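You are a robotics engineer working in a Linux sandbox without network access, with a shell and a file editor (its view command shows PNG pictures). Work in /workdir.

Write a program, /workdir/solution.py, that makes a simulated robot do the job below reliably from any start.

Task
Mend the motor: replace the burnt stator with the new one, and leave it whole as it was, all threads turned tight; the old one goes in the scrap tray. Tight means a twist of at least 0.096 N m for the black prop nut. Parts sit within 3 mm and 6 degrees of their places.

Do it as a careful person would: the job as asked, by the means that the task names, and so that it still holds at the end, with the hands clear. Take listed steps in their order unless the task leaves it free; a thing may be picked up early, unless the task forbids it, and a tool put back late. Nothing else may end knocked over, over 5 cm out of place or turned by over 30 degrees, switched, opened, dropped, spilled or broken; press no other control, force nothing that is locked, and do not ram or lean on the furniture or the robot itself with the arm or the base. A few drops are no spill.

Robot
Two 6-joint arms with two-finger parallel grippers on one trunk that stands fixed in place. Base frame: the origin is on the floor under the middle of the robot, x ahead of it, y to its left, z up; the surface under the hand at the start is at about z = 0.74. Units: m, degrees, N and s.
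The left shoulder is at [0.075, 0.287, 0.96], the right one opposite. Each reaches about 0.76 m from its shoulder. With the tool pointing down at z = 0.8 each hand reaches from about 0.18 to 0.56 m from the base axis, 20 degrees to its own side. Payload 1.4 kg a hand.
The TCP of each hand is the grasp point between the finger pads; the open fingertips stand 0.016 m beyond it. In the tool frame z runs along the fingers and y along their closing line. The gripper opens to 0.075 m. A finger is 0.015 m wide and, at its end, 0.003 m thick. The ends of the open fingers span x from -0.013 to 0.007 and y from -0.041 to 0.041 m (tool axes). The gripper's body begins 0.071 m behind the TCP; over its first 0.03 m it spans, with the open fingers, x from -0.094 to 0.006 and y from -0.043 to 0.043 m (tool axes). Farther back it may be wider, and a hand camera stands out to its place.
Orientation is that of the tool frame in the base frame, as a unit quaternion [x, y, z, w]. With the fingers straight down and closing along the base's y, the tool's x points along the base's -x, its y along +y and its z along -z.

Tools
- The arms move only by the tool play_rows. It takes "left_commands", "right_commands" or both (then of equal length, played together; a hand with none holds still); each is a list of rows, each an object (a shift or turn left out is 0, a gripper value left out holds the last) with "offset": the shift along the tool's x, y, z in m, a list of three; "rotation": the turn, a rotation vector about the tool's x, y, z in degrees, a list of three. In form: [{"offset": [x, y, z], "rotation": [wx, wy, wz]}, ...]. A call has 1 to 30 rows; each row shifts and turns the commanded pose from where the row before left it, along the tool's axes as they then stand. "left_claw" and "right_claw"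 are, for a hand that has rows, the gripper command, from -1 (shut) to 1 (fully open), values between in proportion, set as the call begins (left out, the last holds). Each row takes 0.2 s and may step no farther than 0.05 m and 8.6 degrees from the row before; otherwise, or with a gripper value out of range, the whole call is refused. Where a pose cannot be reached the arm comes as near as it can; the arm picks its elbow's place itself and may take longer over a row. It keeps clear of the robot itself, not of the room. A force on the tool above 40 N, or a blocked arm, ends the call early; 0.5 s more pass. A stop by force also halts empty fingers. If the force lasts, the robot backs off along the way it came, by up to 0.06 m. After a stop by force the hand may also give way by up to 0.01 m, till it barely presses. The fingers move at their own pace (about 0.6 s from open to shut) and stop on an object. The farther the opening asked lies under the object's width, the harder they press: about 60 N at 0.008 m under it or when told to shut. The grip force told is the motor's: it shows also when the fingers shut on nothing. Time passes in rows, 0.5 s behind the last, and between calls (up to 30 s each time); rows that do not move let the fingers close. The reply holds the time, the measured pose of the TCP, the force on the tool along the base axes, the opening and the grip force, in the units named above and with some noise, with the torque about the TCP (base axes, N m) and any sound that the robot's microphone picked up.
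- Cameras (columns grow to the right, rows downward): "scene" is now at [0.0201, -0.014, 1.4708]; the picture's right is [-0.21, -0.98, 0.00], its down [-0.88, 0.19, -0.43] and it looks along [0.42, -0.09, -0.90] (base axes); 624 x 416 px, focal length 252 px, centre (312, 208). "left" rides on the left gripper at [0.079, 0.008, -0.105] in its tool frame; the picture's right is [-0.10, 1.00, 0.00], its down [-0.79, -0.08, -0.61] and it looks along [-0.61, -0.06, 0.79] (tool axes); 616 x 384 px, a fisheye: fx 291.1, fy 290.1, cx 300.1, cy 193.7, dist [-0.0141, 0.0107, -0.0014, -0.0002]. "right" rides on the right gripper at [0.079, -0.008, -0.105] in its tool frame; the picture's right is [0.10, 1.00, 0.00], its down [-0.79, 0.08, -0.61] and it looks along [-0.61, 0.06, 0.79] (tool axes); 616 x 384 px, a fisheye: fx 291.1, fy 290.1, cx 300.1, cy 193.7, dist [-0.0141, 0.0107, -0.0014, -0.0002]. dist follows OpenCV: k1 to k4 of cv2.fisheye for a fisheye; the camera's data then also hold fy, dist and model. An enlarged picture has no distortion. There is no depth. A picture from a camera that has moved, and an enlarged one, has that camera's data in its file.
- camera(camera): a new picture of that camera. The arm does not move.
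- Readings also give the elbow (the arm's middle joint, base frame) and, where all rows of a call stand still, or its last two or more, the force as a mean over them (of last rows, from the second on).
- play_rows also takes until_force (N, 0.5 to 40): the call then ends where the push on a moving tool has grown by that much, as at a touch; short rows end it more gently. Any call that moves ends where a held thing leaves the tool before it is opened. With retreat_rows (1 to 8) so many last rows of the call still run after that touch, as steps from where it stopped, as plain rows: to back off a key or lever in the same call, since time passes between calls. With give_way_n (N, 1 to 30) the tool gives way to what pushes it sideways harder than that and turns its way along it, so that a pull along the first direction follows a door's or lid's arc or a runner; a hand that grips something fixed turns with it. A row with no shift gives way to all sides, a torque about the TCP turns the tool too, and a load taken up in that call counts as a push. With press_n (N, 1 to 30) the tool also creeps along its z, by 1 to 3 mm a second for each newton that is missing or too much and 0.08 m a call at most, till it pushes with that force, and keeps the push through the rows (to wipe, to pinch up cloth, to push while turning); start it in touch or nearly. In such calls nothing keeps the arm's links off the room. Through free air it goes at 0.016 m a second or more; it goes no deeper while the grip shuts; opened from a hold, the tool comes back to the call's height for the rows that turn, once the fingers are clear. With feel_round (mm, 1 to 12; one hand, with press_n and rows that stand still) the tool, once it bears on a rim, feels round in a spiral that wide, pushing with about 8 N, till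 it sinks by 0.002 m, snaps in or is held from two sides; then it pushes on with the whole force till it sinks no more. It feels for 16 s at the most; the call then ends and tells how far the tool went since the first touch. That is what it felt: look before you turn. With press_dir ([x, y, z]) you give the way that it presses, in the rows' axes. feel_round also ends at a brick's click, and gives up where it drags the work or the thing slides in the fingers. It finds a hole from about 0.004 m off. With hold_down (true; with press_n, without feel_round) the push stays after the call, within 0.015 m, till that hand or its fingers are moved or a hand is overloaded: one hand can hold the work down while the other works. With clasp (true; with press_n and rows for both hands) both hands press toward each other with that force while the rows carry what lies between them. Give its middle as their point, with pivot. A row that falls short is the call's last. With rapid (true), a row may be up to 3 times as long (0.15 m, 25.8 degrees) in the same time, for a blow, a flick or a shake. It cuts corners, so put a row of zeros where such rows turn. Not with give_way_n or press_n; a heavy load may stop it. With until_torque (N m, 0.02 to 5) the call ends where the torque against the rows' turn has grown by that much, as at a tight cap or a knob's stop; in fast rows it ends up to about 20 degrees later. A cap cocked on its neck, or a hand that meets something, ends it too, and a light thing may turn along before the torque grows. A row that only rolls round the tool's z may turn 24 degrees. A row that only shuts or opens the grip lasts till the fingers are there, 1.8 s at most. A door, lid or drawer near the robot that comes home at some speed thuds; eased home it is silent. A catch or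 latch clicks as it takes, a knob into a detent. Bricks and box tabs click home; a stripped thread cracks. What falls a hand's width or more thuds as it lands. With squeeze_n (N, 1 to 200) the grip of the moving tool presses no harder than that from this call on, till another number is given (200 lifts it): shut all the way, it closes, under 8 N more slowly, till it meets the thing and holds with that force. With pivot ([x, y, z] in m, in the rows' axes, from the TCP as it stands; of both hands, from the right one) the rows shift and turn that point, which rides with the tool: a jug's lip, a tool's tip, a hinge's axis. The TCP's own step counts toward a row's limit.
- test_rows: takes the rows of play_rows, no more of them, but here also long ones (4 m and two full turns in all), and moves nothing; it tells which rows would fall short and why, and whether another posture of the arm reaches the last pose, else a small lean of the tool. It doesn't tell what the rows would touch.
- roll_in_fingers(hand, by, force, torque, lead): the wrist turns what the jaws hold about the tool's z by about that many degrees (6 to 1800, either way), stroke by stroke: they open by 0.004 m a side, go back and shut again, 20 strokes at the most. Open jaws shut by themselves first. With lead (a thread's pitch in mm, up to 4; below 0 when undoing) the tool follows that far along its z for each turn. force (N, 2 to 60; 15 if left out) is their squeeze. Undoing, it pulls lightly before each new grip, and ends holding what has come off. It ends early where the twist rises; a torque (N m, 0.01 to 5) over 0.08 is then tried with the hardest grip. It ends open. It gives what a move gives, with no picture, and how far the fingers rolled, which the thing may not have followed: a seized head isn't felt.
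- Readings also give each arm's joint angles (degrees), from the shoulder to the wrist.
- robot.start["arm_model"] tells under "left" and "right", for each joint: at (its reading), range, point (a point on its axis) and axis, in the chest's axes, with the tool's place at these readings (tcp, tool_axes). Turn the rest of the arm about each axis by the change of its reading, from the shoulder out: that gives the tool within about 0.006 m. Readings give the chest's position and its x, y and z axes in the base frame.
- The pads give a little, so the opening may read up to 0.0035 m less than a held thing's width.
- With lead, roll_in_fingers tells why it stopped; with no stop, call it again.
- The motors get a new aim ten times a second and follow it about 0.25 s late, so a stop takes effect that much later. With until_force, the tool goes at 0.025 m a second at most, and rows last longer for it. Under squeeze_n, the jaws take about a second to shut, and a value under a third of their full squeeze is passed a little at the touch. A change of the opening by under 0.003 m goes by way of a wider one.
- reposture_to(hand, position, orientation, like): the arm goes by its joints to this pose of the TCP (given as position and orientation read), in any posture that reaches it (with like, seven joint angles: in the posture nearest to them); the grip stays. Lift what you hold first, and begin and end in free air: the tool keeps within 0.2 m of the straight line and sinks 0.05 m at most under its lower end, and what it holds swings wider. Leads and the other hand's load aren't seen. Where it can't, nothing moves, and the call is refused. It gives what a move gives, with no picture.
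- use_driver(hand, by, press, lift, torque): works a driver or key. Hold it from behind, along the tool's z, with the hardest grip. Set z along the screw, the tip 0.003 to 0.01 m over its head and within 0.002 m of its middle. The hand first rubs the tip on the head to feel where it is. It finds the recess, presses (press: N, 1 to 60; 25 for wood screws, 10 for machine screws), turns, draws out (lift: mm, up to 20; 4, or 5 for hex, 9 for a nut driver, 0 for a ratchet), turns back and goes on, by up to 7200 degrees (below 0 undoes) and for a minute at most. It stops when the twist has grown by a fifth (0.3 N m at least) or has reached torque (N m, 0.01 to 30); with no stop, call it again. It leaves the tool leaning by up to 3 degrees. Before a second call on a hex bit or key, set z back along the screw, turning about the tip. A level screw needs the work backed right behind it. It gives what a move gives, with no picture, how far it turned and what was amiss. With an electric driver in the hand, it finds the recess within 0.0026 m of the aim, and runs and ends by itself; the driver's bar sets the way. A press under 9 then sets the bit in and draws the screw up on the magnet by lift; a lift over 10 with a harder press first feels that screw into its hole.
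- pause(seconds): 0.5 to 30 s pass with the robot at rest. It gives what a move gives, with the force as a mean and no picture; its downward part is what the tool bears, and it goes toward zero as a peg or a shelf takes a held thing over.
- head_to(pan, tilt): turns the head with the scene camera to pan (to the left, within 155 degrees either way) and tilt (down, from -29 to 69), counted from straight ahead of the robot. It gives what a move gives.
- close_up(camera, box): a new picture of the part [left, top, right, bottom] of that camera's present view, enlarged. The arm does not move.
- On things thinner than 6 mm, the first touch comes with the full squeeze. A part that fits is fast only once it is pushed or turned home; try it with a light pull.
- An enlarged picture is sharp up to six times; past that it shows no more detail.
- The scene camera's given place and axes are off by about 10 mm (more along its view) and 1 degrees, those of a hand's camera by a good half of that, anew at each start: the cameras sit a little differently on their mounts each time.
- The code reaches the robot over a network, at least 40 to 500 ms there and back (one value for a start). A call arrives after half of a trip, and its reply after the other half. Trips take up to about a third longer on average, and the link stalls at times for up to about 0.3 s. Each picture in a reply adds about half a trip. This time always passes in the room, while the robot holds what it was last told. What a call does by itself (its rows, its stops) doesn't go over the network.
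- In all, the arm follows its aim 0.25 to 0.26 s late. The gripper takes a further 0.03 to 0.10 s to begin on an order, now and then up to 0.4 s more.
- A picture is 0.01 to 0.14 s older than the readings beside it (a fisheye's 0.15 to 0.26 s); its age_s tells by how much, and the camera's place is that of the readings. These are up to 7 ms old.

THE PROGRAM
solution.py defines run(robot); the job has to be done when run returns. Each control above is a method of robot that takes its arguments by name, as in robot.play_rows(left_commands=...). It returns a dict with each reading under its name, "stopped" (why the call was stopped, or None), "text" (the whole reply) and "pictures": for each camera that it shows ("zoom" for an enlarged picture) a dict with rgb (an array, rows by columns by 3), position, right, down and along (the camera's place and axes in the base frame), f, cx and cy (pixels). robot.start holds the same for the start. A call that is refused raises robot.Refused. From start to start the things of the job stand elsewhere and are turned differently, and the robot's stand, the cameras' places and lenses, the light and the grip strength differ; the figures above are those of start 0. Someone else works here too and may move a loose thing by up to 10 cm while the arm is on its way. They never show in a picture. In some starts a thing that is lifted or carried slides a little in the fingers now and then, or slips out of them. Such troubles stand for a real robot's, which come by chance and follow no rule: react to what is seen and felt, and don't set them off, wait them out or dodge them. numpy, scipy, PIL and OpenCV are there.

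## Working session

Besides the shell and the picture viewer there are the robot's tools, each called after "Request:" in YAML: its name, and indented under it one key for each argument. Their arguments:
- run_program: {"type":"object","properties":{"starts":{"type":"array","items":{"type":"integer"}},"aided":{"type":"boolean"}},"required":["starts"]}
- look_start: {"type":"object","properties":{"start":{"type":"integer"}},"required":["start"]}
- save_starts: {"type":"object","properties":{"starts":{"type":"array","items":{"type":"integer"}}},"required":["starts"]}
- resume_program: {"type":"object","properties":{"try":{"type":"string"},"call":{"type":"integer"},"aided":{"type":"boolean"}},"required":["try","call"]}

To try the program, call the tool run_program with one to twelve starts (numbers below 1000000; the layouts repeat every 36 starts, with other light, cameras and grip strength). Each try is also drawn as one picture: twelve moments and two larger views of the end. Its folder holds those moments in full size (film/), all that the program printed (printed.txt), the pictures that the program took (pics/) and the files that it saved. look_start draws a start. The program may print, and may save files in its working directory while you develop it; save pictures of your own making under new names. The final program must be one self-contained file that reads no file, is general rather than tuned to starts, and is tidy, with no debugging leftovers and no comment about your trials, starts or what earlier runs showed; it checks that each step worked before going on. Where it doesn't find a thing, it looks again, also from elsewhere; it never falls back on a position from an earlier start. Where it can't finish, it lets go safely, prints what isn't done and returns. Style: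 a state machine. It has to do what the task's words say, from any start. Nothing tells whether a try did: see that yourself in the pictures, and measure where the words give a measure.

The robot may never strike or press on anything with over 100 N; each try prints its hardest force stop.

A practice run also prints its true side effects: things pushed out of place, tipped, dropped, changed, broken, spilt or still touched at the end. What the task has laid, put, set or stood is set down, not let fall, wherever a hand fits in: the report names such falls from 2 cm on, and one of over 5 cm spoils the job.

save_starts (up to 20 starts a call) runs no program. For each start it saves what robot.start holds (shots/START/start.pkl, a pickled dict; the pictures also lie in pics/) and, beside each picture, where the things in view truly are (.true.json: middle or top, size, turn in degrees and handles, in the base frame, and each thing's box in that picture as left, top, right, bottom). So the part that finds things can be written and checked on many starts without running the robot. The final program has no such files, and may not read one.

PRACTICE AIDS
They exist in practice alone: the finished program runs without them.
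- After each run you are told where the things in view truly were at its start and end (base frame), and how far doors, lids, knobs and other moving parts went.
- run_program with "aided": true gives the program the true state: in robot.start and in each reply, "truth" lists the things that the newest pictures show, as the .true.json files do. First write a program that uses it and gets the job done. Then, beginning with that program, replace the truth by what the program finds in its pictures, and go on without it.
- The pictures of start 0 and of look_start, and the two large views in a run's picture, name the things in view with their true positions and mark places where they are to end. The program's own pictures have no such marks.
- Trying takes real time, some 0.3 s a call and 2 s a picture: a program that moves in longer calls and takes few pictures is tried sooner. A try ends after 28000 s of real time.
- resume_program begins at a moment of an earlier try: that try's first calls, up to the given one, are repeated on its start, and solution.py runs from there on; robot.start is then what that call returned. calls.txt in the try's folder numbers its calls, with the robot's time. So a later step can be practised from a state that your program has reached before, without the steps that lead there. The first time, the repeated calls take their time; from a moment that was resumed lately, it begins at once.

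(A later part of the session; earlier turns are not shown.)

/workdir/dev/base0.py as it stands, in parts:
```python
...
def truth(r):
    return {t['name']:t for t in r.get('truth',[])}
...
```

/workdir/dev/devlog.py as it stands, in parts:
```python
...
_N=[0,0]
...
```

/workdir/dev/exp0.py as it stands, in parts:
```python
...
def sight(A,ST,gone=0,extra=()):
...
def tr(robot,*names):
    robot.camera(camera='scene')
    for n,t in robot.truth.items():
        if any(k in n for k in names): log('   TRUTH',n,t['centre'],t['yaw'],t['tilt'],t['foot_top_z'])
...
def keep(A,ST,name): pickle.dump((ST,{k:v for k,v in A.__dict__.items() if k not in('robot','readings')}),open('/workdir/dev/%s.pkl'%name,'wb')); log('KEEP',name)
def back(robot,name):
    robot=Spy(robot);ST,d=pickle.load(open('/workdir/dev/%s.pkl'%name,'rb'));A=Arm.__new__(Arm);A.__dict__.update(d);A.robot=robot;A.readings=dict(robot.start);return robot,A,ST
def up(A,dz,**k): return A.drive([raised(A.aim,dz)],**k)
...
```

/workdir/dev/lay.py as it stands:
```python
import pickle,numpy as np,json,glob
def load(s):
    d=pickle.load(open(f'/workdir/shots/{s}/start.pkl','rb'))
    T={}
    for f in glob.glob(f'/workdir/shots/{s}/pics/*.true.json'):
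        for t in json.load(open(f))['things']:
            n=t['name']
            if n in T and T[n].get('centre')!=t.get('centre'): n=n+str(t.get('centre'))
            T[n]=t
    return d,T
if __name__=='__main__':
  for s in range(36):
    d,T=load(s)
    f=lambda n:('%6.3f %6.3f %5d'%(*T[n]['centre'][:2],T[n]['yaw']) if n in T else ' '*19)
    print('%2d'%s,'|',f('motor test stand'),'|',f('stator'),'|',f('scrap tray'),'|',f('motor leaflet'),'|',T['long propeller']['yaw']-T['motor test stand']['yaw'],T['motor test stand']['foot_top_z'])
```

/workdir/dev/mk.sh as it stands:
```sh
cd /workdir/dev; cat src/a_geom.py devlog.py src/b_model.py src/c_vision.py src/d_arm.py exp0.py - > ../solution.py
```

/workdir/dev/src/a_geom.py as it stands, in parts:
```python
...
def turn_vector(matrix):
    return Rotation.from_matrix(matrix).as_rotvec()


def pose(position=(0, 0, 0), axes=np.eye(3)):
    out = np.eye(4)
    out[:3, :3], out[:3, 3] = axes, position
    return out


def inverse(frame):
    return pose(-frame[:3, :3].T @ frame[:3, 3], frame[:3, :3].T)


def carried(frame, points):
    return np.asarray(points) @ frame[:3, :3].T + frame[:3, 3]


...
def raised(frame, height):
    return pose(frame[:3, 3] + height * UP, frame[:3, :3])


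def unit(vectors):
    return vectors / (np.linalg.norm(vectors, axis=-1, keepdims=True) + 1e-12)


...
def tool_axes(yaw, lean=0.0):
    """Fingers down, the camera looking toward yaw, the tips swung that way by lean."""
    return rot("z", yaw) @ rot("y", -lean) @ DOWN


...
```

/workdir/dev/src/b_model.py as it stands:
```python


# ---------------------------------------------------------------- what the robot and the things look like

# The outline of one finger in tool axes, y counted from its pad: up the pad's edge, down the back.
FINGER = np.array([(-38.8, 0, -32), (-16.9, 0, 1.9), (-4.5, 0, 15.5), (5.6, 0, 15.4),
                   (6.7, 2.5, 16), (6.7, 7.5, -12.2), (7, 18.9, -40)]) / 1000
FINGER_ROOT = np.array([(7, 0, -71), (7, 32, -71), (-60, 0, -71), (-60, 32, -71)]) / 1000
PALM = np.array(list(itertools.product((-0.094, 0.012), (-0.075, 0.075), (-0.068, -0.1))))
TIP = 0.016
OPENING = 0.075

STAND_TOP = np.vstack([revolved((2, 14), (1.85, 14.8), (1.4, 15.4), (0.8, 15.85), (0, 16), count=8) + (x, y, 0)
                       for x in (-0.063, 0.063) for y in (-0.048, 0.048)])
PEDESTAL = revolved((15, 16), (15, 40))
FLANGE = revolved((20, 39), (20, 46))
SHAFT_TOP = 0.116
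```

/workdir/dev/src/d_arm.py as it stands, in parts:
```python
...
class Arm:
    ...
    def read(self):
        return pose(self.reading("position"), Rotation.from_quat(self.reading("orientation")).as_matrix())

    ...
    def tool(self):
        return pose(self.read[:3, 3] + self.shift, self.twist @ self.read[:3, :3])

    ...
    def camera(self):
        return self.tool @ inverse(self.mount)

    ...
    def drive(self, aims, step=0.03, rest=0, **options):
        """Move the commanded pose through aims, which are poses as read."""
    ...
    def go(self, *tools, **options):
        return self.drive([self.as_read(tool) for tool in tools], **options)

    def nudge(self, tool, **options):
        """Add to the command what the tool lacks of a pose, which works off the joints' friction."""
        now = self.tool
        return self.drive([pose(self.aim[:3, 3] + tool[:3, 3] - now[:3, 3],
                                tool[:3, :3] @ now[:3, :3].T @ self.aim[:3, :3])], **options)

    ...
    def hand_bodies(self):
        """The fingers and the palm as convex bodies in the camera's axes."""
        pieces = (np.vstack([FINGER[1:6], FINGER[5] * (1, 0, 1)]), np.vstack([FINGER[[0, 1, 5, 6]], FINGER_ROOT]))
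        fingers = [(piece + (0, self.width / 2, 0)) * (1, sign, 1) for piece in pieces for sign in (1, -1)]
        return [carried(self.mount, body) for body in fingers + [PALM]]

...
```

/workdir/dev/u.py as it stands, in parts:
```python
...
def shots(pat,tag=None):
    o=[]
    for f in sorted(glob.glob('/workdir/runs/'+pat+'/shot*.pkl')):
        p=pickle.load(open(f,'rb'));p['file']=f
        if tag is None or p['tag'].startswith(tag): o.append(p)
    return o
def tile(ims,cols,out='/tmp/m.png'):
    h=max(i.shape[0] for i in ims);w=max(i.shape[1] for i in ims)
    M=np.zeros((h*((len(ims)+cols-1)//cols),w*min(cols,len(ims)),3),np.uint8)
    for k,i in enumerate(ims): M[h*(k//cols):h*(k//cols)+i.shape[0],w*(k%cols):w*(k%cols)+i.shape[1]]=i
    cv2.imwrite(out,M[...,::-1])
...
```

View /tmp/m.png

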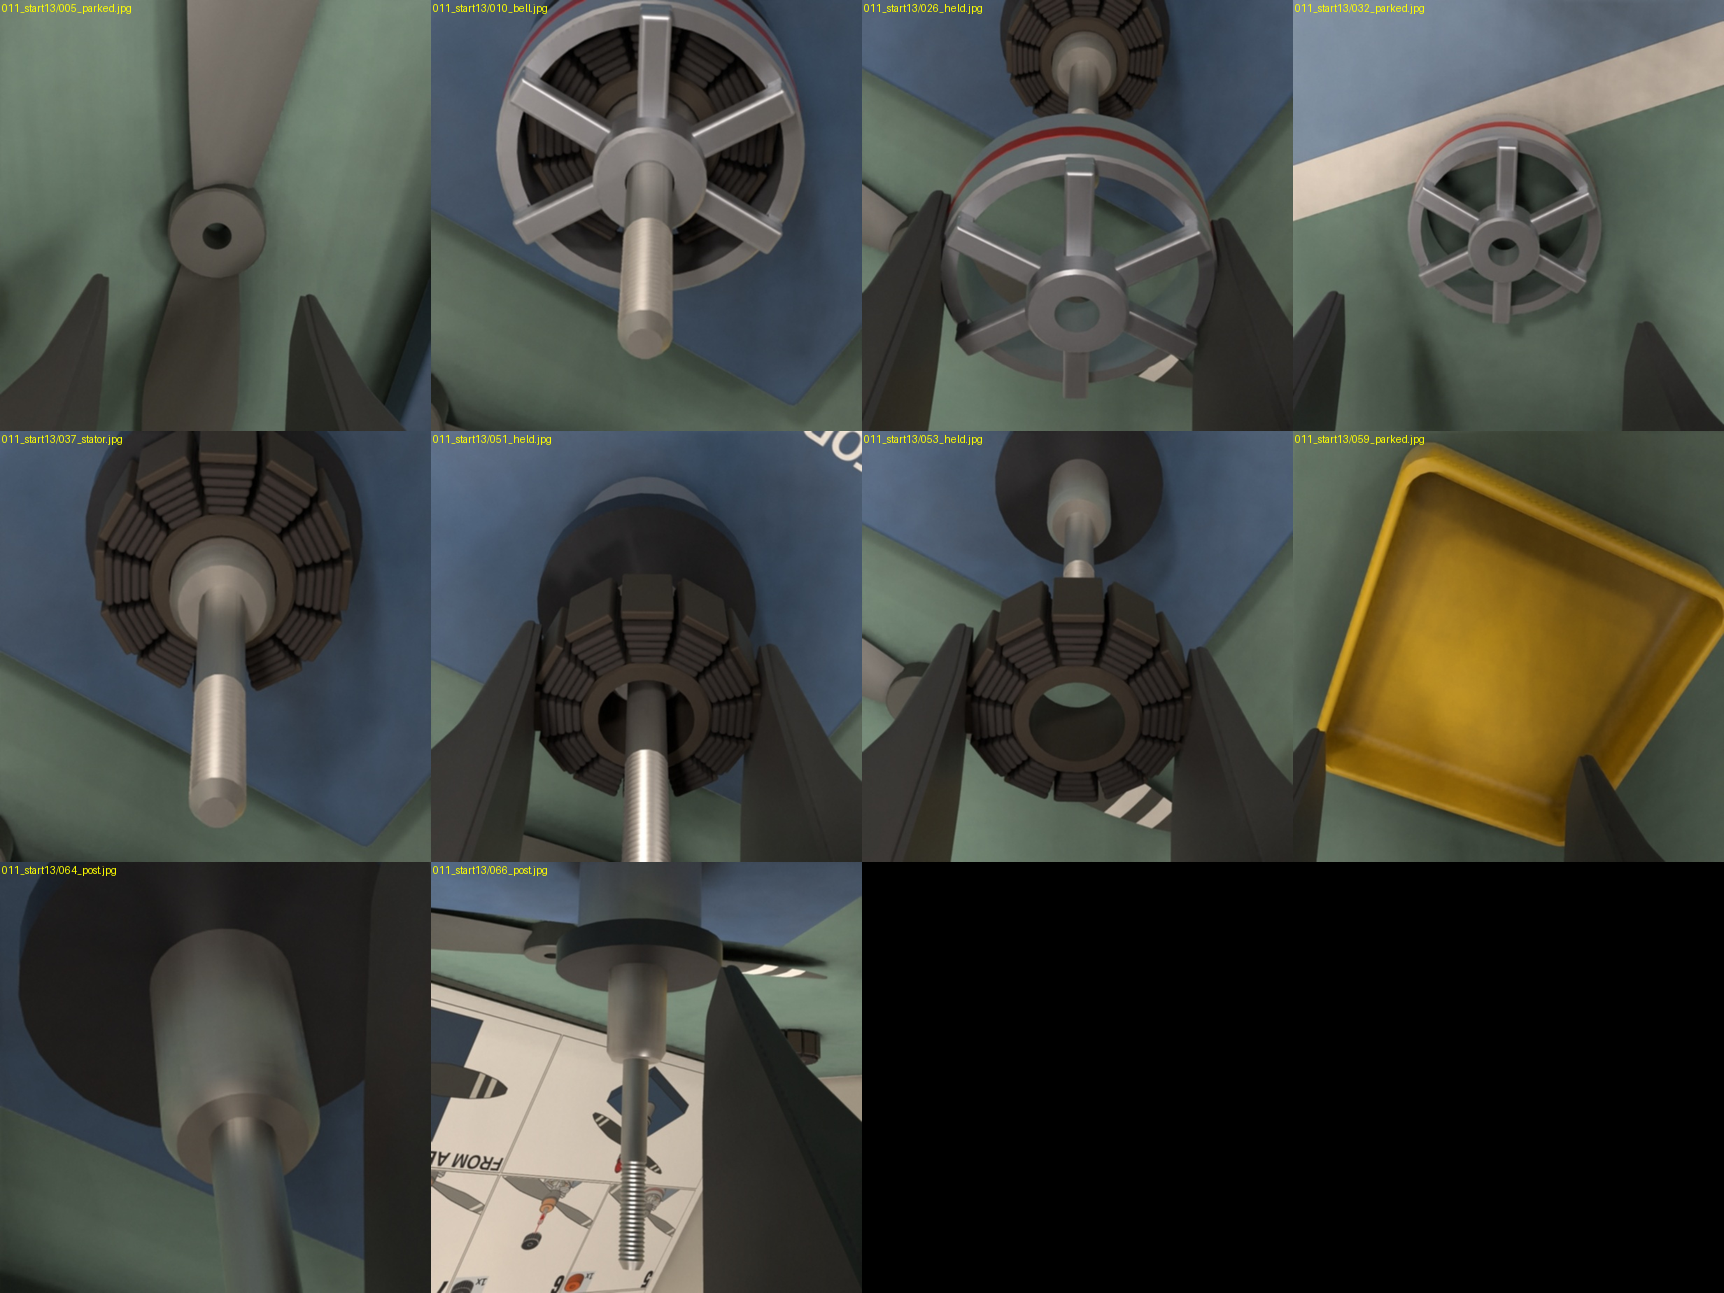

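```bash
cd /workdir; cat dev/top.py; ls runs/011_start13/pics | head -5; cat runs/011_start13/pics/$(ls runs/011_start13/pics | grep json | tail -1) | head -c 600; cd dev; rm -f /tmp/m.png; python3 -c "
from u import *
S=shots('006_*','map');print(S[0].keys(),[s['file'].split('/')[-2] for s in S],S[0]['f'])
tile([s['rgb'] for s in S][:9],3)"; grep -n -B3 -A3 "'map'" ../runs/006_start0/solution.py
```

```text
import sys;sys.path.insert(0,'dev')
from lay import *
import cv2
def top(p,z=0.74,res=0.002):
    xs=np.arange(1.0,0,-res);ys=np.arange(0.6,-0.6,-res)
    X,Y=np.meshgrid(xs,ys,indexing='ij')
    P=np.stack([X,Y,X*0+z],-1)-p['position']
    d=P@p['along']
    u=p['f']*(P@p['right'])/d+p['cx']-.5;v=p['f']*(P@p['down'])/d+p['cy']-.5
    im=cv2.remap(p['rgb'],u.astype('f4'),v.astype('f4'),cv2.INTER_LINEAR)
    for k in range(0,500,50): im[k,::4]=255; cv2.putText(im,'%.1f'%xs[k],(0,k+10),0,.35,(255,255,0))
    for k in range(0,600,50): im[::4,k]=255; cv2.putText(im,'%.1f'%ys[k],(k,495),0,.35,(255,255,0))
    return im
ims=[top(load(s)[0]['pictures']['scene']) for s in (2,6,10,25,12,33)]
cv2.imwrite('/tmp/m.png',np.vstack([np.hstack(ims[:3]),np.hstack(ims[3:])])[...,::-1])
for s in range(36):
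    d,T=load(s)
    a=[t for n,t in T.items() if n.startswith('red motor')]
    if a:
        t=max(a,key=lambda t:t['centre'][1]); print(s,t['centre'],t['yaw'],d['left_position'],d['right_position'])
    else: print(s,None,d['left_position'],d['right_position'])
161_zoom.json
161_zoom.png
164_scene.json
164_scene.png
166_zoom.json
{"position": [0.2224, -0.238, 0.8398], "right": [-0.1286, 0.9908, -0.043], "down": [0.1483, 0.062, 0.987], "along": [0.9805, 0.1205, -0.155], "f": 1103.9, "cx": 164.8, "cy": 272.1, "age_s": 0.187}dict_keys(['position', 'right', 'down', 'along', 'f', 'cx', 'cy', 'age_s', 'rgb', 'tag', 'cam', 'box', 'r', 'file']) ['006_start0', '006_start10', '006_start12', '006_start15', '006_start17', '006_start22', '006_start25', '006_start33', '006_start34', '006_start6'] 530.5
60-    p=LOG[0]
61-    P=np.array([[x,y,0.74] for x in (0.18,0.8) for y in (-0.4,0.35)])-p['position']
62-    u=p['f']*P@p['right']/(P@p['along'])+p['cx'];v=p['f']*P@p['down']/(P@p['along'])+p['cy']
63:    snap(robot,st,'scene',[max(0,int(u.min())),max(0,int(v.min())),min(624,int(u.max())),min(416,int(v.max()))],'map')
64-    print([(n,t['centre'],t['yaw']) for n,t in truth(st['r']).items() if n in('scrap tray','motor leaflet')])
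65-    X=A if np.hypot(c[0]-.06,c[1]+.3)<np.hypot(c[0]-.06,c[1]-.3) else L
66-    def ok(yaw):
```

View /tmp/m.png

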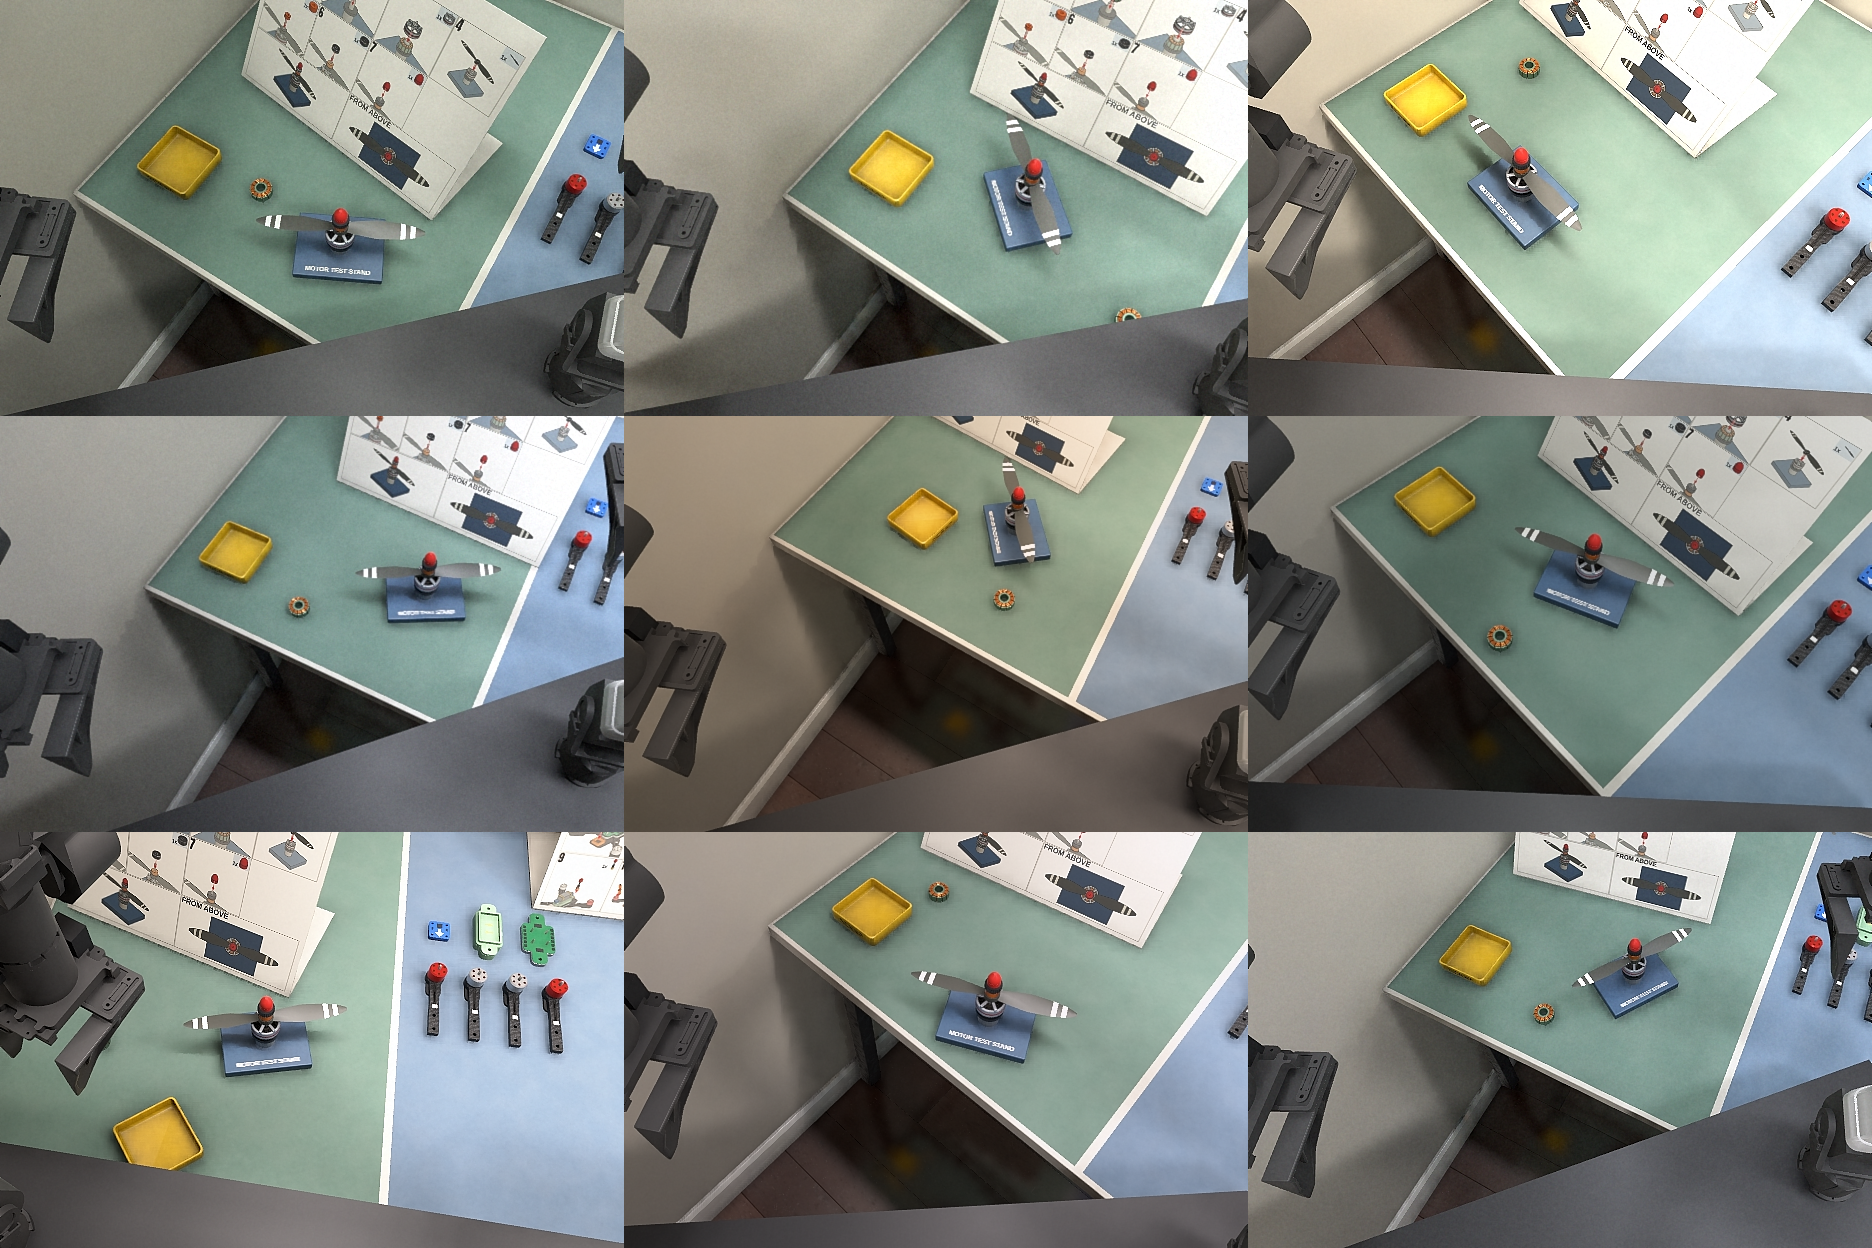

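```bash
cd /workdir; cat >> dev/exp0.py <<'E'
def tpos(robot,n): robot.camera(camera='right');robot.camera(camera='scene'); t=robot.truth[n]; return np.r_[t['centre'][:2],t['foot_top_z'][0]]
def snap(A,p,half,tag,robot):
    ray=carried(inverse(A.camera),p);m=unit(ray[:2])*np.arctan2(np.hypot(*ray[:2]),ray[2])*A.lens["f"];m=np.clip(m+(A.lens["cx"],A.lens["cy"]),half,np.array([616,384])-half).round()
    q=dict(A.robot.close_up(camera=A.side,box=[int(e) for e in np.r_[m-half,m+half]])["pictures"]["zoom"])
    q.update(tag=tag,C=A.camera,mount=A.mount,hand=A.hand_bodies(),truth=dict(robot.truth),width=A.width);pickle.dump(q,open('shot%03d.pkl'%_N[0],'wb'))
def remount(robot,A,ST,n,yaw,w,seat,hole,gone,tcp=.0175,off=(0,0),release=True):
    p=tpos(robot,n);at=lambda z,p=ST[:3,3]:pose(p+[0,0,z],tool_axes(yaw))
    A.go(raised(A.tool,.89-A.tool[2,3]),at(.15,p),at(.045,p),opening=w+.02);A.nudge(at(.04,p));snap(A,p,90,'table '+n,robot)
    A.nudge(at(tcp,p));A.nudge(at(tcp,p));A.drive([],rest=5,opening=0,squeeze_n=200)
    A.go(at(.15,p),at(.152));sight(A,ST,gone)
    for i in range(3):
        q=tpos(robot,n);e=ST[:3,3]+[*off,.116+.004-hole+(.02 if hole>0 and i==0 else 0)]-q
        if abs(e[:2]).max()<.0005 and i: break
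        A.drive([pose(A.aim[:3,3]+e,A.aim[:3,:3])])
    tr(robot,n);snap(A,A.tool[:3,3]-[0,0,.015],60,'held '+n,robot);snap(A,ST[:3,3]+[0,0,.06],135,'over '+n,robot)
    up(A,-.016,step=.002);tr(robot,n)
    up(A,.74+seat-tpos(robot,n)[2]-.008,step=.003);tr(robot,n)
    if release: up(A,.006);A.drive([],rest=3,opening=w+.014);A.go(at(.15),step=.01);tr(robot,n)
E
sh dev/mk.sh <<'E'
def run(robot):
    robot,A,ST=back(robot,'k6');A.aim=A.read
    at=lambda z,yaw=20:pose(ST[:3,3]+[0,0,z],tool_axes(yaw))
    A.go(raised(A.tool,.03),at(.15));sight(A,ST,5)
    print(robot.test_rows(right_commands=[{'offset':[0,0,0.05]},{'offset':[.3,0,0]},{'offset':[-.6,0,0]}]))
    remount(robot,A,ST,'stator',16,.035,.046,0,5)
    remount(robot,A,ST,'motor bell',20,.042,.054,.012,5,.0185)
    remount(robot,A,ST,'long propeller',85,.022,.076,0,4)
    remount(robot,A,ST,'orange collar',20,.019,.086,0,3)
    remount(robot,A,ST,'black prop nut',20,.024,.101,0,2,.0195,release=False)
    keep(A,ST,'k7');A.drive([],rest=1)
E
```

```text
(no output)
```

Request:
resume_program:
  try: "011_start13"
  call: 200
  aided: true

```text
start 13: the program ran to its end; ended at 696 s after 161 calls; force stops 2, the hardest at 54 N; side effects: mr burnt was dropped, not set down; picture: runs/012_start13/film.png
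truly, at the start (base frame, m): motor test stand middle [0.399, -0.198, 0.798], turned -95.0 degrees; stator middle [0.345, 0.002, 0.748], turned -134.0 degrees; motor bell middle [0.399, -0.198, 0.805], turned -95.0 degrees; long propeller middle [0.399, -0.198, 0.821], turned -5.0 degrees; orange collar middle [0.399, -0.198, 0.83], turned -95.0 degrees; black prop nut middle [0.399, -0.198, 0.841], turned -95.0 degrees; red spinner middle [0.399, -0.198, 0.858], turned -95.0 degrees; burnt stator middle [0.399, -0.198, 0.794], turned -95.0 degrees; scrap top [0.479, -0.022, 0.744], turned 94.0 degrees; red motor arm middle [0.34, -0.47, 0.76], turned -45.0 degrees; silver motor arm middle [0.296, -0.514, 0.76], turned -45.0 degrees; silver motor arm middle [0.252, -0.557, 0.76], turned -45.0 degrees; blue flight controller middle [0.439, -0.577, 0.744], turned -135.0 degrees; red motor arm middle [0.208, -0.601, 0.76], turned -45.0 degrees; scrap tray middle [0.479, -0.022, 0.752], turned 94.0 degrees; motor leaflet middle [0.702, -0.248, 0.873], turned -130.0 degrees
truly, at the end (base frame, m): motor test stand middle [0.399, -0.198, 0.798], turned -95.0 degrees; stator middle [0.399, -0.198, 0.794], turned -133.0 degrees; motor bell middle [0.399, -0.198, 0.805], turned -93.0 degrees; long propeller middle [0.399, -0.198, 0.821], turned -6.0 degrees; orange collar middle [0.259, -0.22, 0.744], turned -98.0 degrees; black prop nut middle [0.259, -0.175, 0.746], turned 2.0 degrees; red spinner middle [0.297, -0.101, 0.75], turned -95.0 degrees; burnt stator middle [0.643, -0.055, 0.748], turned -109.0 degrees; scrap top [0.479, -0.022, 0.744], turned 94.0 degrees; scrap tray middle [0.479, -0.022, 0.752], turned 94.0 degrees; motor leaflet middle [0.702, -0.248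, 0.873], turned -130.0 degrees; red motor arm middle [0.34, -0.47, 0.76], turned -45.0 degrees; silver motor arm middle [0.296, -0.514, 0.76], turned -45.0 degrees; blue flight controller middle [0.439, -0.577, 0.744], turned -135.0 degrees
st at 54 N | stopped in row 1 (right hand): the force on the tool passed its limit at 41 N (the readings are from after the stop); the commanded pose is now the measured one
 .139 play r 5 {'squeeze_n': 200, 'right_claw': -1.0} t 682.2 p [ 272.4 -175.   768. ] lag [  3.4 -11.6  -1.3] F [3.4, -4.3, 14.4] Tz -0.06 w 0.0 41.3 stops so far: 2, the hardest at 54 N
 .140 play r 10  t 684.8 p [ 399.7 -196.4  887.4] lag [ 0.7  1.6 -4.6] F [-1.7, 0.0, 0.1] Tz -0.01 w 0.0 41.1 stops so far: 2, the hardest at 54 N
[141] sight [0.   0.88 1.  ] moved [ 13.   11.5 -12.7] rel [ 13.7  13.1 134.6] z [-2.9  3.2]
 .144 play r 7  t 686.6 p [ 466.9 -193.3  917.5] lag [-85.1  16.2 -81.7] F [-3.2, 0.0, -0.8] Tz -0.05 w 0.0 40.8 right hand out of reach, approached as far as the arm can: row 3 (row 3: joint 4 at its end (1 is at the shoulder); short by 0.01 m and 0.0 degrees) | stops so far: 2, the hardest at 54 N
 .147 play r 7  t 687.7 p [ 462.9 -194.3  919.2] lag [-229.1   38.2 -200. ] F [-3.1, -0.6, -1.0] Tz -0.01 w 0.0 40.8 right hand out of reach, approached as far as the arm can: row 1 (row 1: joint 4 at its end (1 is at the shoulder); short by 0.025 m and 0.0 degrees) | stops so far: 2, the hardest at 54 N
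 .150 play r 7  t 688.8 p [ 463.4 -194.6  919.3] lag [-368.6   60.9 -319.9] F [1.2, 0.6, -0.5] Tz 0.01 w 0.0 40.7 right hand out of reach, approached as far as the arm can: row 1 (row 1: joint 4 at its end (1 is at the shoulder); short by 0.025 m and 0.0 degrees) | stops so far: 2, the hardest at 54 N
[151]    TRUTH black prop nut [0.259, -0.175, 0.746] 2.0 0 [0.74, 0.752]
 .154 play r 9  t 691.6 p [ 462.  -195.7  903. ] lag [-370.    59.8 -320.2] F [3.4, 1.6, -0.7] Tz -0.05 w 0.0 40.6 stops so far: 2, the hardest at 54 N
[155]    TRUTH black prop nut [0.259, -0.175, 0.746] 2.0 0 [0.74, 0.752]
 .158 play r 30  t 694.2 p [ 463.8 -195.5  920.7] lag [-368.2   60.  -395.5] F [3.0, 0.5, 0.8] Tz 0.02 w 0.0 40.8 right hand out of reach, approached as far as the arm can: row 8 (row 8: joint 4 at its end (1 is at the shoulder); short by 0.005 m and 0.0 degrees) | stops so far: 2, the hardest at 54 N
 .159 play r 1  t 695.0 p [ 461.  -196.5  924.1] lag [-371.    59.  -392.1] F [4.5, 0.6, 0.5] Tz 0.0 w 0.0 40.7 stops so far: 2, the hardest at 54 N
[160]    TRUTH black prop nut [0.259, -0.175, 0.746] 2.0 0 [0.74, 0.752]
[160] KEEP k7
 .161 play r 1  t 695.9 p [ 460.8 -196.6  924.1] lag [-371.2   58.9 -392.1] F [2.9, 0.2, 0.1] Tz -0.02 w 0.0 40.7 stops so far: 2, the hardest at 54 N
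```

```bash
cd /workdir; grep -E "TRUTH|sight|stop|reach|heard|squeeze" runs/012_start13/printed.txt | grep -v burnt | cut -c1-420 | head -42; grep -n "^ .10[0-9]\|^ .11[0-2]" runs/012_start13/printed.txt | cut -c1-170
```

```text
[2] sight [0.99] moved [ 6.3 -0.8 -2.4] rel [  2.2  -3.8 147.9] z [ 0.5 -0.1]
 .11 play r 5 {'squeeze_n': 200, 'right_claw': -1.0} t 573.6 p [345.5   2.7 757.4] lag [-19.4  -2.1   4. ] F [-1.3, -2.0, 3.0] Tz 0.0 w 33.8 52.8 
[13] sight [0.87] moved [-2.7  4.6 -1.6] rel [-13.2   4.  148.1] z [-4.3 -0.5]
[23]    TRUTH stator [0.4, -0.198, 0.869] -133.0 3 [0.86, 0.879]
[27]    TRUTH stator [0.401, -0.198, 0.856] -133.0 3 [0.846, 0.865]
[31]    TRUTH stator [0.399, -0.198, 0.795] -133.0 2 [0.786, 0.804]
[35]    TRUTH stator [0.399, -0.198, 0.794] -133.0 0 [0.786, 0.802]
 .43 play r 5 {'squeeze_n': 200, 'right_claw': -1.0} t 601.5 p [ 281.5 -304.1  756.7] lag [-12.8  -2.8   4.1] F [1.4, 1.1, 5.4] Tz 0.04 w 40.7 52.5 
[45] sight [0.88] moved [ 0.5 -3.6  1. ] rel [ -5.2  -6.6 151.4] z [-0.7  0.2]
[55]    TRUTH motor bell [0.4, -0.197, 0.859] -92.0 3 [0.847, 0.871]
[59]    TRUTH motor bell [0.399, -0.198, 0.845] -92.0 4 [0.832, 0.858]
[63]    TRUTH motor bell [0.399, -0.198, 0.805] -92.0 3 [0.793, 0.818]
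[67]    TRUTH motor bell [0.399, -0.198, 0.805] -93.0 0 [0.794, 0.816]
 .75 play r 5 {'squeeze_n': 200, 'right_claw': -1.0} t 627.8 p [ 503.8 -207.9  755.8] lag [-13.9   1.   -5.7] F [0.5, 0.3, 1.2] Tz 0.01 w 20.7 53.2 
[77] sight [0.07 0.2 ] moved [-23.3  -0.7   3.3] rel [-34.1  -5.9 152.7] z [-10.3   0. ]
[87]    TRUTH long propeller [0.4, -0.197, 0.869] -6.0 3 [0.861, 0.877]
[91]    TRUTH long propeller [0.399, -0.198, 0.853] -6.0 3 [0.845, 0.861]
[95]    TRUTH long propeller [0.399, -0.198, 0.821] -6.0 3 [0.813, 0.829]
[99]    TRUTH long propeller [0.399, -0.198, 0.821] -6.0 0 [0.816, 0.826]
 .107 play r 5 {'squeeze_n': 200, 'right_claw': -1.0} t 653.0 p [ 254.2 -213.2  757.9] lag [-23.1   1.4   6.6] F [-1.5, 3.1, 17.9] Tz 0.0 w 0.0 36.3 
[109] sight [0.22 0.48] moved [ 9.9 -7.5  9.4] rel [  5.9  -6.7 159.6] z [ 9.5 -3.7]
 .112 play r 7  t 657.5 p [ 481.9 -192.9  958.6] lag [-67.   -9.4 -62.9] F [-3.2, -0.1, -0.4] Tz 0.0 w 0.0 35.9 right hand out of reach, approached as far as the arm can: row 4 (row 4: joint 4 at its end (1 is at the shoulder); short by 0.011 m and 0.0 degrees)
 .115 play r 7  t 658.6 p [ 476.8 -194.1  959.7] lag [-212.1  -32.6 -181.8] F [-2.9, -1.1, -0.9] Tz -0.03 w 0.0 36.4 right hand out of reach, approached as far as the arm can: row 1 (row 1: joint 4 at its end (1 is at the shoulder); short by 0.026 m and 0.0 degrees)
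 .118 play r 7  t 660.0 p [ 476.  -194.4  957.7] lag [-352.9  -54.9 -303.8] F [3.2, 1.9, 0.5] Tz -0.05 w 0.0 35.9 right hand out of reach, approached as far as the arm can: row 1 (row 1: joint 4 at its end (1 is at the shoulder); short by 0.025 m and 0.0 degrees)
[119]    TRUTH orange collar [0.259, -0.22, 0.744] -98.0 0 [0.74, 0.749]
[123]    TRUTH orange collar [0.259, -0.22, 0.744] -98.0 0 [0.74, 0.749]
 .126 play r 26  t 665.4 p [ 474.2 -194.7  960.1] lag [-354.7  -55.2 -363.4] F [3.2, 1.7, 0.0] Tz -0.03 w 0.0 36.1 right hand out of reach, approached as far as the arm can: row 8 (row 8: joint 4 at its end (1 is at the shoulder); short by 0.005 m and 0.0 degrees)
[127]    TRUTH orange collar [0.259, -0.22, 0.744] -98.0 0 [0.74, 0.749]
 .130 play r 30  t 674.2 p [ 313.8 -223.2  790.6] lag [-85.2 -25.2 -99.4] F [-8.5, -1.7, 21.6] Tz -0.02 w 32.9 0.1 stops so far: 1, the hardest at 54 N | stopped in row 30 (right hand): the force on the tool passed its limit at 54 N (the readings are from after the stop); the commanded pose is now the measured one
[131]    TRUTH orange collar [0.259, -0.22, 0.744] -98.0 0 [0.74, 0.749]
 .134 play r 11 {'right_claw': 0.173} t 677.4 p [ 255.1 -168.9  782.7] lag [-12.9  -4.9  -2.3] F [0.1, -0.7, -0.2] Tz 0.04 w 43.9 0.1 stops so far: 1, the hardest at 54 N
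 .135 play r 1  t 678.2 p [ 270.1 -162.5  778.9] lag [-10.8  -3.4  -3.5] F [-1.2, -1.0, 0.5] Tz 0.04 w 43.9 0.0 stops so far: 1, the hardest at 54 N
 .137 play r 1  t 679.2 p [ 266.2 -163.6  767.9] lag [-12.6  -3.    4.9] F [1.1, 0.9, 30.9] Tz 0.17 w 43.7 0.1 stops so far: 1, the hardest at 54 N
 .138 play r 1  t 680.4 p [ 269.  -163.4  769.3] lag [-11.6  -2.3  14.7] F [0.8, 1.1, 17.1] Tz 0.08 w 43.7 0.1 stops so far: 2, the hardest at 54 N | stopped in row 1 (right hand): the force on the tool passed its limit at 41 N (the readings are from after the stop); the commanded pose is now the measured one
 .139 play r 5 {'squeeze_n': 200, 'right_claw': -1.0} t 682.2 p [ 272.4 -175.   768. ] lag [  3.4 -11.6  -1.3] F [3.4, -4.3, 14.4] Tz -0.06 w 0.0 41.3 stops so far: 2, the hardest at 54 N
 .140 play r 10  t 684.8 p [ 399.7 -196.4  887.4] lag [ 0.7  1.6 -4.6] F [-1.7, 0.0, 0.1] Tz -0.01 w 0.0 41.1 stops so far: 2, the hardest at 54 N
[141] sight [0.   0.88 1.  ] moved [ 13.   11.5 -12.7] rel [ 13.7  13.1 134.6] z [-2.9  3.2]
 .144 play r 7  t 686.6 p [ 466.9 -193.3  917.5] lag [-85.1  16.2 -81.7] F [-3.2, 0.0, -0.8] Tz -0.05 w 0.0 40.8 right hand out of reach, approached as far as the arm can: row 3 (row 3: joint 4 at its end (1 is at the shoulder); short by 0.01 m and 0.0 degrees) | stops so far: 2, the hardest at 54 N
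 .147 play r 7  t 687.7 p [ 462.9 -194.3  919.2] lag [-229.1   38.2 -200. ] F [-3.1, -0.6, -1.0] Tz -0.01 w 0.0 40.8 right hand out of reach, approached as far as the arm can: row 1 (row 1: joint 4 at its end (1 is at the shoulder); short by 0.025 m and 0.0 degrees) | stops so far: 2, the hardest at 54 N
 .150 play r 7  t 688.8 p [ 463.4 -194.6  919.3] lag [-368.6   60.9 -319.9] F [1.2, 0.6, -0.5] Tz 0.01 w 0.0 40.7 right hand out of reach, approached as far as the arm can: row 1 (row 1: joint 4 at its end (1 is at the shoulder); short by 0.025 m and 0.0 degrees) | stops so far: 2, the hardest at 54 N
[151]    TRUTH black prop nut [0.259, -0.175, 0.746] 2.0 0 [0.74, 0.752]
 .154 play r 9  t 691.6 p [ 462.  -195.7  903. ] lag [-370.    59.8 -320.2] F [3.4, 1.6, -0.7] Tz -0.05 w 0.0 40.6 stops so far: 2, the hardest at 54 N
65: .102 play r 14 {'right_claw': 0.04} t 648.6 p [ 245.6 -223.7  789.9] lag [-13.4  -3.7   4.9] F [0.7, -1.3, 0.6] Tz 0.01 w 38.7 0.1 
66: .103 play r 1  t 649.4 p [ 257.3 -219.8  779.5] lag [-15.1  -3.4   4.5] F [0.5, -0.1, 1.3] Tz 0.01 w 38.7 0.0 
67: .105 play r 1  t 650.4 p [ 255.8 -222.   759.2] lag [-18.3  -5.4   6.2] F [0.1, -1.1, 12.5] Tz 0.0 w 38.5 0.0 
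68: .106 play r 1  t 651.2 p [ 255.4 -221.7  758.3] lag [-21.9  -7.1   7. ] F [-0.1, -1.1, 23.2] Tz -0.02 w 38.5 0.1 
69: .107 play r 5 {'squeeze_n': 200, 'right_claw': -1.0} t 653.0 p [ 254.2 -213.2  757.9] lag [-23.1   1.4   6.6] F [-1.5, 3.1, 17.9] Tz 0.0 w 0.0 36.3 
70: .108 play r 10  t 655.6 p [ 395.  -197.2  890.1] lag [-4.   0.8 -1.9] F [-2.4, 0.2, -0.5] Tz -0.03 w 0.0 35.7 
72: .112 play r 7  t 657.5 p [ 481.9 -192.9  958.6] lag [-67.   -9.4 -62.9] F [-3.2, -0.1, -0.4] Tz 0.0 w 0.0 35.9 right hand out of reach, approached as far as the arm c
```

```bash
cd /workdir; head -16 runs/012_start13/printed.txt | cut -c1-900; sed -n 17,40p runs/012_start13/printed.txt | grep "^ \." | cut -c1-150;  grep -n "" runs/012_start13/calls.txt | sed -n '296,300p'
```

```text
 .1 play r 3  t 564.7 p [ 395.  -201.   890.3] lag [-4.  -3.   0.3] F [-1.8, -0.4, -0.9] Tz 0.04 w 60.1 0.0 
[2] sight [0.99] moved [ 6.3 -0.8 -2.4] rel [  2.2  -3.8 147.9] z [ 0.5 -0.1]
{'stopped': None, 'text': "right hand would fall short: row 2, 3 (row 2: the arm would meet the robot's body; short by 0.098 m and 0.0 degrees; no clear posture reaches the last pose from here)", 'right hand would fall short': "row 2, 3 (row 2: the arm would meet the robot's body; short by 0.098 m and 0.0 degrees; no clear posture reaches the last pose from here)", 'truth': [{'name': 'motor test stand', 'centre': [0.399, -0.198, 0.798], 'size': [0.13, 0.1, 0.116], 'yaw': -95.0, 'tilt': 0, 'foot_top_z': [0.74, 0.856]}, {'name': 'stator', 'centre': [0.345, 0.002, 0.748], 'size': [0.035, 0.035, 0.016], 'yaw': -134.0, 'tilt': 0, 'foot_top_z': [0.74, 0.756]}, {'name': 'motor bell', 'centre': [0.279, -0.304, 0.751], 'size': [0.042, 0.042, 0.022], 'yaw': -95.0, 'tilt': 0, 'foot_top_z': [0.74, 0.762]}, {'name': 'long propeller', 'centre':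 [0.501, -0.209, 0.745], 'size': [0.025, 0.23, 0.01], 'yaw
 .6 play r 13 {'right_claw': 0.467} t 569.1 p [328.7  -3.3 788.4] lag [-16.3  -5.3   3.4] F [-0.1, 0.3, 1.2] Tz 0.0 w 55.4 0.1 
 .7 play r 1  t 569.9 p [342.3   2.6 779.1] lag [-18.9  -4.8   2.5] F [-1.5, -1.5, 1.6] Tz 0.03 w 55.4 0.0 
 .9 play r 1  t 571.0 p [343.9   4.  759.1] lag [-20.   -2.8   4.1] F [0.3, -0.5, 0.6] Tz 0.0 w 55.4 0.0 
 .10 play r 1  t 571.8 p [345.4   2.3 757.7] lag [-19.5  -2.5   4.3] F [-1.6, -0.3, 3.6] Tz 0.06 w 55.4 0.1 
 .11 play r 5 {'squeeze_n': 200, 'right_claw': -1.0} t 573.6 p [345.5   2.7 757.4] lag [-19.4  -2.1   4. ] F [-1.3, -2.0, 3.0] Tz 0.0 w 33.8 52.8 
 .12 play r 12  t 576.6 p [ 388.5 -198.6  889.7] lag [-10.5  -0.6  -2.3] F [1.8, -0.2, -0.5] Tz -0.02 w 33.8 52.9 
[13] sight [0.87] moved [-2.7  4.6 -1.6] rel [-13.2   4.  148.1] z [-4.3 -0.5]
 .16 play r 1  t 577.9 p [ 396.  -195.7  879.3] lag [-12.3  -1.3  -0.1] F [-1.5, -0.5, -0.4] Tz 0.0 w 33.8 53.0 
 .19 play r 1  t 579.0 p [ 399.2 -196.7  876. ] lag [-11.1  -0.3  -0.4] F [-2.6, -0.6, -0.1] Tz -0.01 w 33.8 53.0 
 .22 play r 1  t 580.5 p [ 399.9 -197.5  876. ] lag [-9.4 -0.1 -0.4] F [0.4, 0.3, 0.2] Tz -0.01 w 33.8 53.1 
[23]    TRUTH stator [0.4, -0.198, 0.869] -133.0 3 [0.86, 0.879]
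[23]    TRUTH burnt stator [0.643, -0.055, 0.748] -109.0 0 [0.74, 0.756]
 .26 play r 9  t 583.3 p [ 399.8 -197.5  861.9] lag [-9.5 -0.1  1.5] F [-0.3, 0.1, -0.1] Tz 0.0 w 33.8 52.7 
 .30 play r 23  t 589.0 p [ 397.9 -197.2  799.2] lag [-11.4   0.2   6.8] F [2.2, -0.2, 16.3] Tz -0.03 w 33.8 52.6 
 .32 play r 1  t 589.9 p [ 397.8 -197.3  800.2] lag [-11.5   0.1   1.8] F [1.0, 0.8, 9.0] Tz 0.01 w 33.8 52.9 
 .33 play r 3 {'right_claw': 0.307} t 591.3 p [ 396.6 -193.2  800.7] lag [-12.7   4.2   2.3] F [0.5, 3.3, 6.8] Tz 0.04 w 48.4 0.0 
 .34 play r 10  t 593.9 p [ 392.5 -198.7  885.7] lag [-6.5 -0.7 -4.3] F [0.6, 0.8, -0.6] Tz -0.01 w 48.8 0.1 
 .38 play r 11 {'right_claw': 0.653} t 597.2 p [ 262.3 -305.7  791.8] lag [-16.7  -1.7   6.8] F [-0.9, -0.5, 0.0] Tz -0.02 w 61.7 0.0 
 .39 play r 1  t 598.0 p [ 280.4 -304.2  778.5] lag [-15.3  -1.9   5.3] F [0.1, -0.2, 1.4] Tz 0.05 w 61.7 0.1 
 .41 play r 1  t 598.9 p [ 278.9 -304.8  759.2] lag [-15.4  -2.7   5.9] F [-0.2, -1.0, 0.1] Tz 0.04 w 61.7 0.0 
 .42 play r 1  t 599.7 p [ 281.6 -304.2  757. ] lag [-12.7  -2.9   4.4] F [0.1, -0.3, 0.7] Tz 0.02 w 61.7 0.0 
 .43 play r 5 {'squeeze_n': 200, 'right_claw': -1.0} t 601.5 p [ 281.5 -304.1  756.7] lag [-12.8  -2.8   4.1] F [1.4, 1.1, 5.4] Tz 0.04 w 40.7 52.5 
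 .44 play r 11  t 604.4 p [ 393.3 -201.   890.4] lag [-5.7 -3.  -1.6] F [-0.9, 0.2, -0.1] Tz 0.04 w 40.7 52.8 
 .48 play r 1  t 605.7 p [ 398.  -199.4  886.7] lag [-9.5 -3.8 -1.3] F [-1.4, -1.4, -1.0] Tz 0.06 w 40.7 52.8 
 .51 play r 1  t 606.8 p [ 395.  -199.2  869.3] lag [-13.5  -4.6   0.3] F [-0.4, -0.5, 0.1] Tz -0.01 w 40.7 53.4 
 .54 play r 1  t 607.9 p [ 400.9 -198.2  866.6] lag [-10.6  -3.6  -1.4] F [-1.7, 0.4, -0.2] Tz 0.04 w 40.7 52.6 
 .58 play r 9  t 610.7 p [ 400.1 -198.6  852.4] lag [-11.4  -4.    0.4] F [-0.2, -0.1, 0.8] Tz 0.0 w 40.7 53.6 
 .62 play r 16  t 615.0 p [ 399.3 -198.5  811. ] lag [-12.2  -3.9   5. ] F [3.5, -0.2, 17.9] Tz 0.03 w 40.7 53.2 
296:296 641.3 s play_rows
297:297 642.7 s play_rows
298:298 644.7 s play_rows
299:299 644.8 s camera
300:300 644.9 s camera
```

```bash
cd /workdir; python3 - <<'E'
s=open('dev/devlog.py').read()
s=s.replace("'F',arm","np.degrees(turn_vector(arm.read[:3,:3]@arm.aim[:3,:3].T)).round(1),'F',arm")
open('dev/devlog.py','w').write(s)
E
sh dev/mk.sh <<'E'
def run(robot):
    robot,A,ST=back(robot,'k6');A.aim=A.read
    at=lambda z,yaw=20:pose(ST[:3,3]+[0,0,z],tool_axes(yaw))
    A.drive([],rest=1);print(np.degrees(turn_vector(A.twist)))
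    A.go(raised(A.tool,.03),at(.15));sight(A,ST,5);print(np.degrees(turn_vector(A.twist)))
    A.go(at(.15))
    robot.test_rows(right_commands=[{'offset':[0,0,0.05]},{'offset':[.3,0,0]},{'offset':[-.6,0,0]}])
    A.drive([],rest=1)
    print(A.go(pose([.345,.002,.89],tool_axes(16)))['text'])
    A.go(pose([.345,.002,.785],tool_axes(16)))
E
```

```text
(no output)
```

Request:
resume_program:
  try: "011_start13"
  call: 200
  aided: true

```text
start 13: the program ran to its end; ended at 571 s after 8 calls; force stops 0; side effects: mr burnt was dropped, not set down; picture: runs/013_start13/film.png
truly, at the start (base frame, m): motor test stand middle [0.399, -0.198, 0.798], turned -95.0 degrees; stator middle [0.345, 0.002, 0.748], turned -134.0 degrees; motor bell middle [0.399, -0.198, 0.805], turned -95.0 degrees; long propeller middle [0.399, -0.198, 0.821], turned -5.0 degrees; orange collar middle [0.399, -0.198, 0.83], turned -95.0 degrees; black prop nut middle [0.399, -0.198, 0.841], turned -95.0 degrees; red spinner middle [0.399, -0.198, 0.858], turned -95.0 degrees; burnt stator middle [0.399, -0.198, 0.794], turned -95.0 degrees; scrap top [0.479, -0.022, 0.744], turned 94.0 degrees; red motor arm middle [0.34, -0.47, 0.76], turned -45.0 degrees; silver motor arm middle [0.296, -0.514, 0.76], turned -45.0 degrees; silver motor arm middle [0.252, -0.557, 0.76], turned -45.0 degrees; blue flight controller middle [0.439, -0.577, 0.744], turned -135.0 degrees; red motor arm middle [0.208, -0.601, 0.76], turned -45.0 degrees; scrap tray middle [0.479, -0.022, 0.752], turned 94.0 degrees; motor leaflet middle [0.702, -0.248, 0.873], turned -130.0 degrees
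truly, at the end (base frame, m): motor test stand middle [0.399, -0.198, 0.798], turned -95.0 degrees; stator middle [0.345, 0.002, 0.748], turned -134.0 degrees; motor bell middle [0.279, -0.304, 0.751], turned -95.0 degrees; long propeller middle [0.501, -0.209, 0.745], turned -7.0 degrees; orange collar middle [0.259, -0.22, 0.744], turned -98.0 degrees; black prop nut middle [0.268, -0.164, 0.746], turned 28.0 degrees; red spinner middle [0.297, -0.101, 0.75], turned -95.0 degrees; burnt stator middle [0.643, -0.055, 0.748], turned -109.0 degrees; scrap top [0.479, -0.022, 0.744], turned 94.0 degrees; scrap tray middle [0.479, -0.022, 0.752], turned 94.0 degrees; motor leaflet middle [0.702, -0.248, 0.873], turned -130.0 degrees
 .1 play r 1  t 564.3 p [ 385.  -225.   868.5] lag [-8.4 -2.4  1.9] [-0.4  2.   0.5] F [-1.3, 0.1, 0.1] Tz -0.03 w 60.1 0.0 
[-1.5823 -0.5957 -2.335 ]
 .2 play r 4  t 565.7 p [ 392.8 -200.7  891.2] lag [-6.2 -2.7  1.2] [-0.3  1.5  1.6] F [-2.3, -0.9, -0.3] Tz 0.05 w 60.1 0.0 
[3] sight [0.98] moved [ 4.  -0.3 -2.9] rel [ -2.2  -3.1 148.3] z [-0.8 -0.3]
[-1.5414 -1.3245 -2.1983]
 .4 play r 1  t 566.8 p [ 394.1 -200.8  890.7] lag [-4.9 -2.8  0.7] [-0.6  2.   1.5] F [-0.9, -0.5, 0.7] Tz 0.07 w 60.1 0.1 
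 .6 play r 1  t 567.9 p [ 393.2 -200.7  890.4] lag [-5.8 -2.7  0.4] [-0.4  2.   1.5] F [0.0, 0.0, -0.1] Tz 0.01 w 60.1 0.0 
 .7 play r 7  t 569.9 p [336.    1.  892.5] lag [-9.  -1.   2.5] [0.4 1.6 2.3] F [-2.7, -1.0, 0.5] Tz 0.0 w 60.1 0.1 
t: 569.9
left_position: [0.2041, 0.2382, 1.0211]
left_orientation: [0.181, 0.984, -0.004, 0.004]
left_contact_force: [0.1, -0.5, 0.2]
left_wrist_torque: [-0.01, -0.03, -0.02]
left_gripper_width: 0.0751
left_gripper_force: 0.0
left_joint angles: [22.4, -15.2, 0.0, 108.2, 86.5, 89.6, 1.6]
left_elbow: [0.0148, 0.3191, 1.2151]
right_position: [0.335, 0.0027, 0.8927]
right_orientation: [-0.178, 0.984, 0.02, -0.023]
right_contact_force: [-2.7, -1.0, 0.5]
right_wrist_torque: [-0.03, -0.06, 0.0]
right_gripper_width: 0.0601
right_gripper_force: 0.1
right_joint angles: [43.9, 43.3, 0.0, 65.3, 72.3, 86.6, 23.4]
right_elbow: [0.2053, -0.161, 1.152]
right joints allow a turn about the tool's z of: [90.0, -150.0]
chest position: [-0.0001, 0.0, 0.96]
chest axes: [[1.0, 0.0, 0.0], [0.0, 1.0, 0.0], [0.0, 0.0, 1.0]]
head pan, tilt: [-15.7, 59.9]
 .8 play r 4  t 571.3 p [326.3  -4.9 790.1] lag [-18.7  -6.9   5.1] [-1.1  3.1  1.7] F [0.2, -0.7, -0.2] Tz 0.01 w 60.1 0.1
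```

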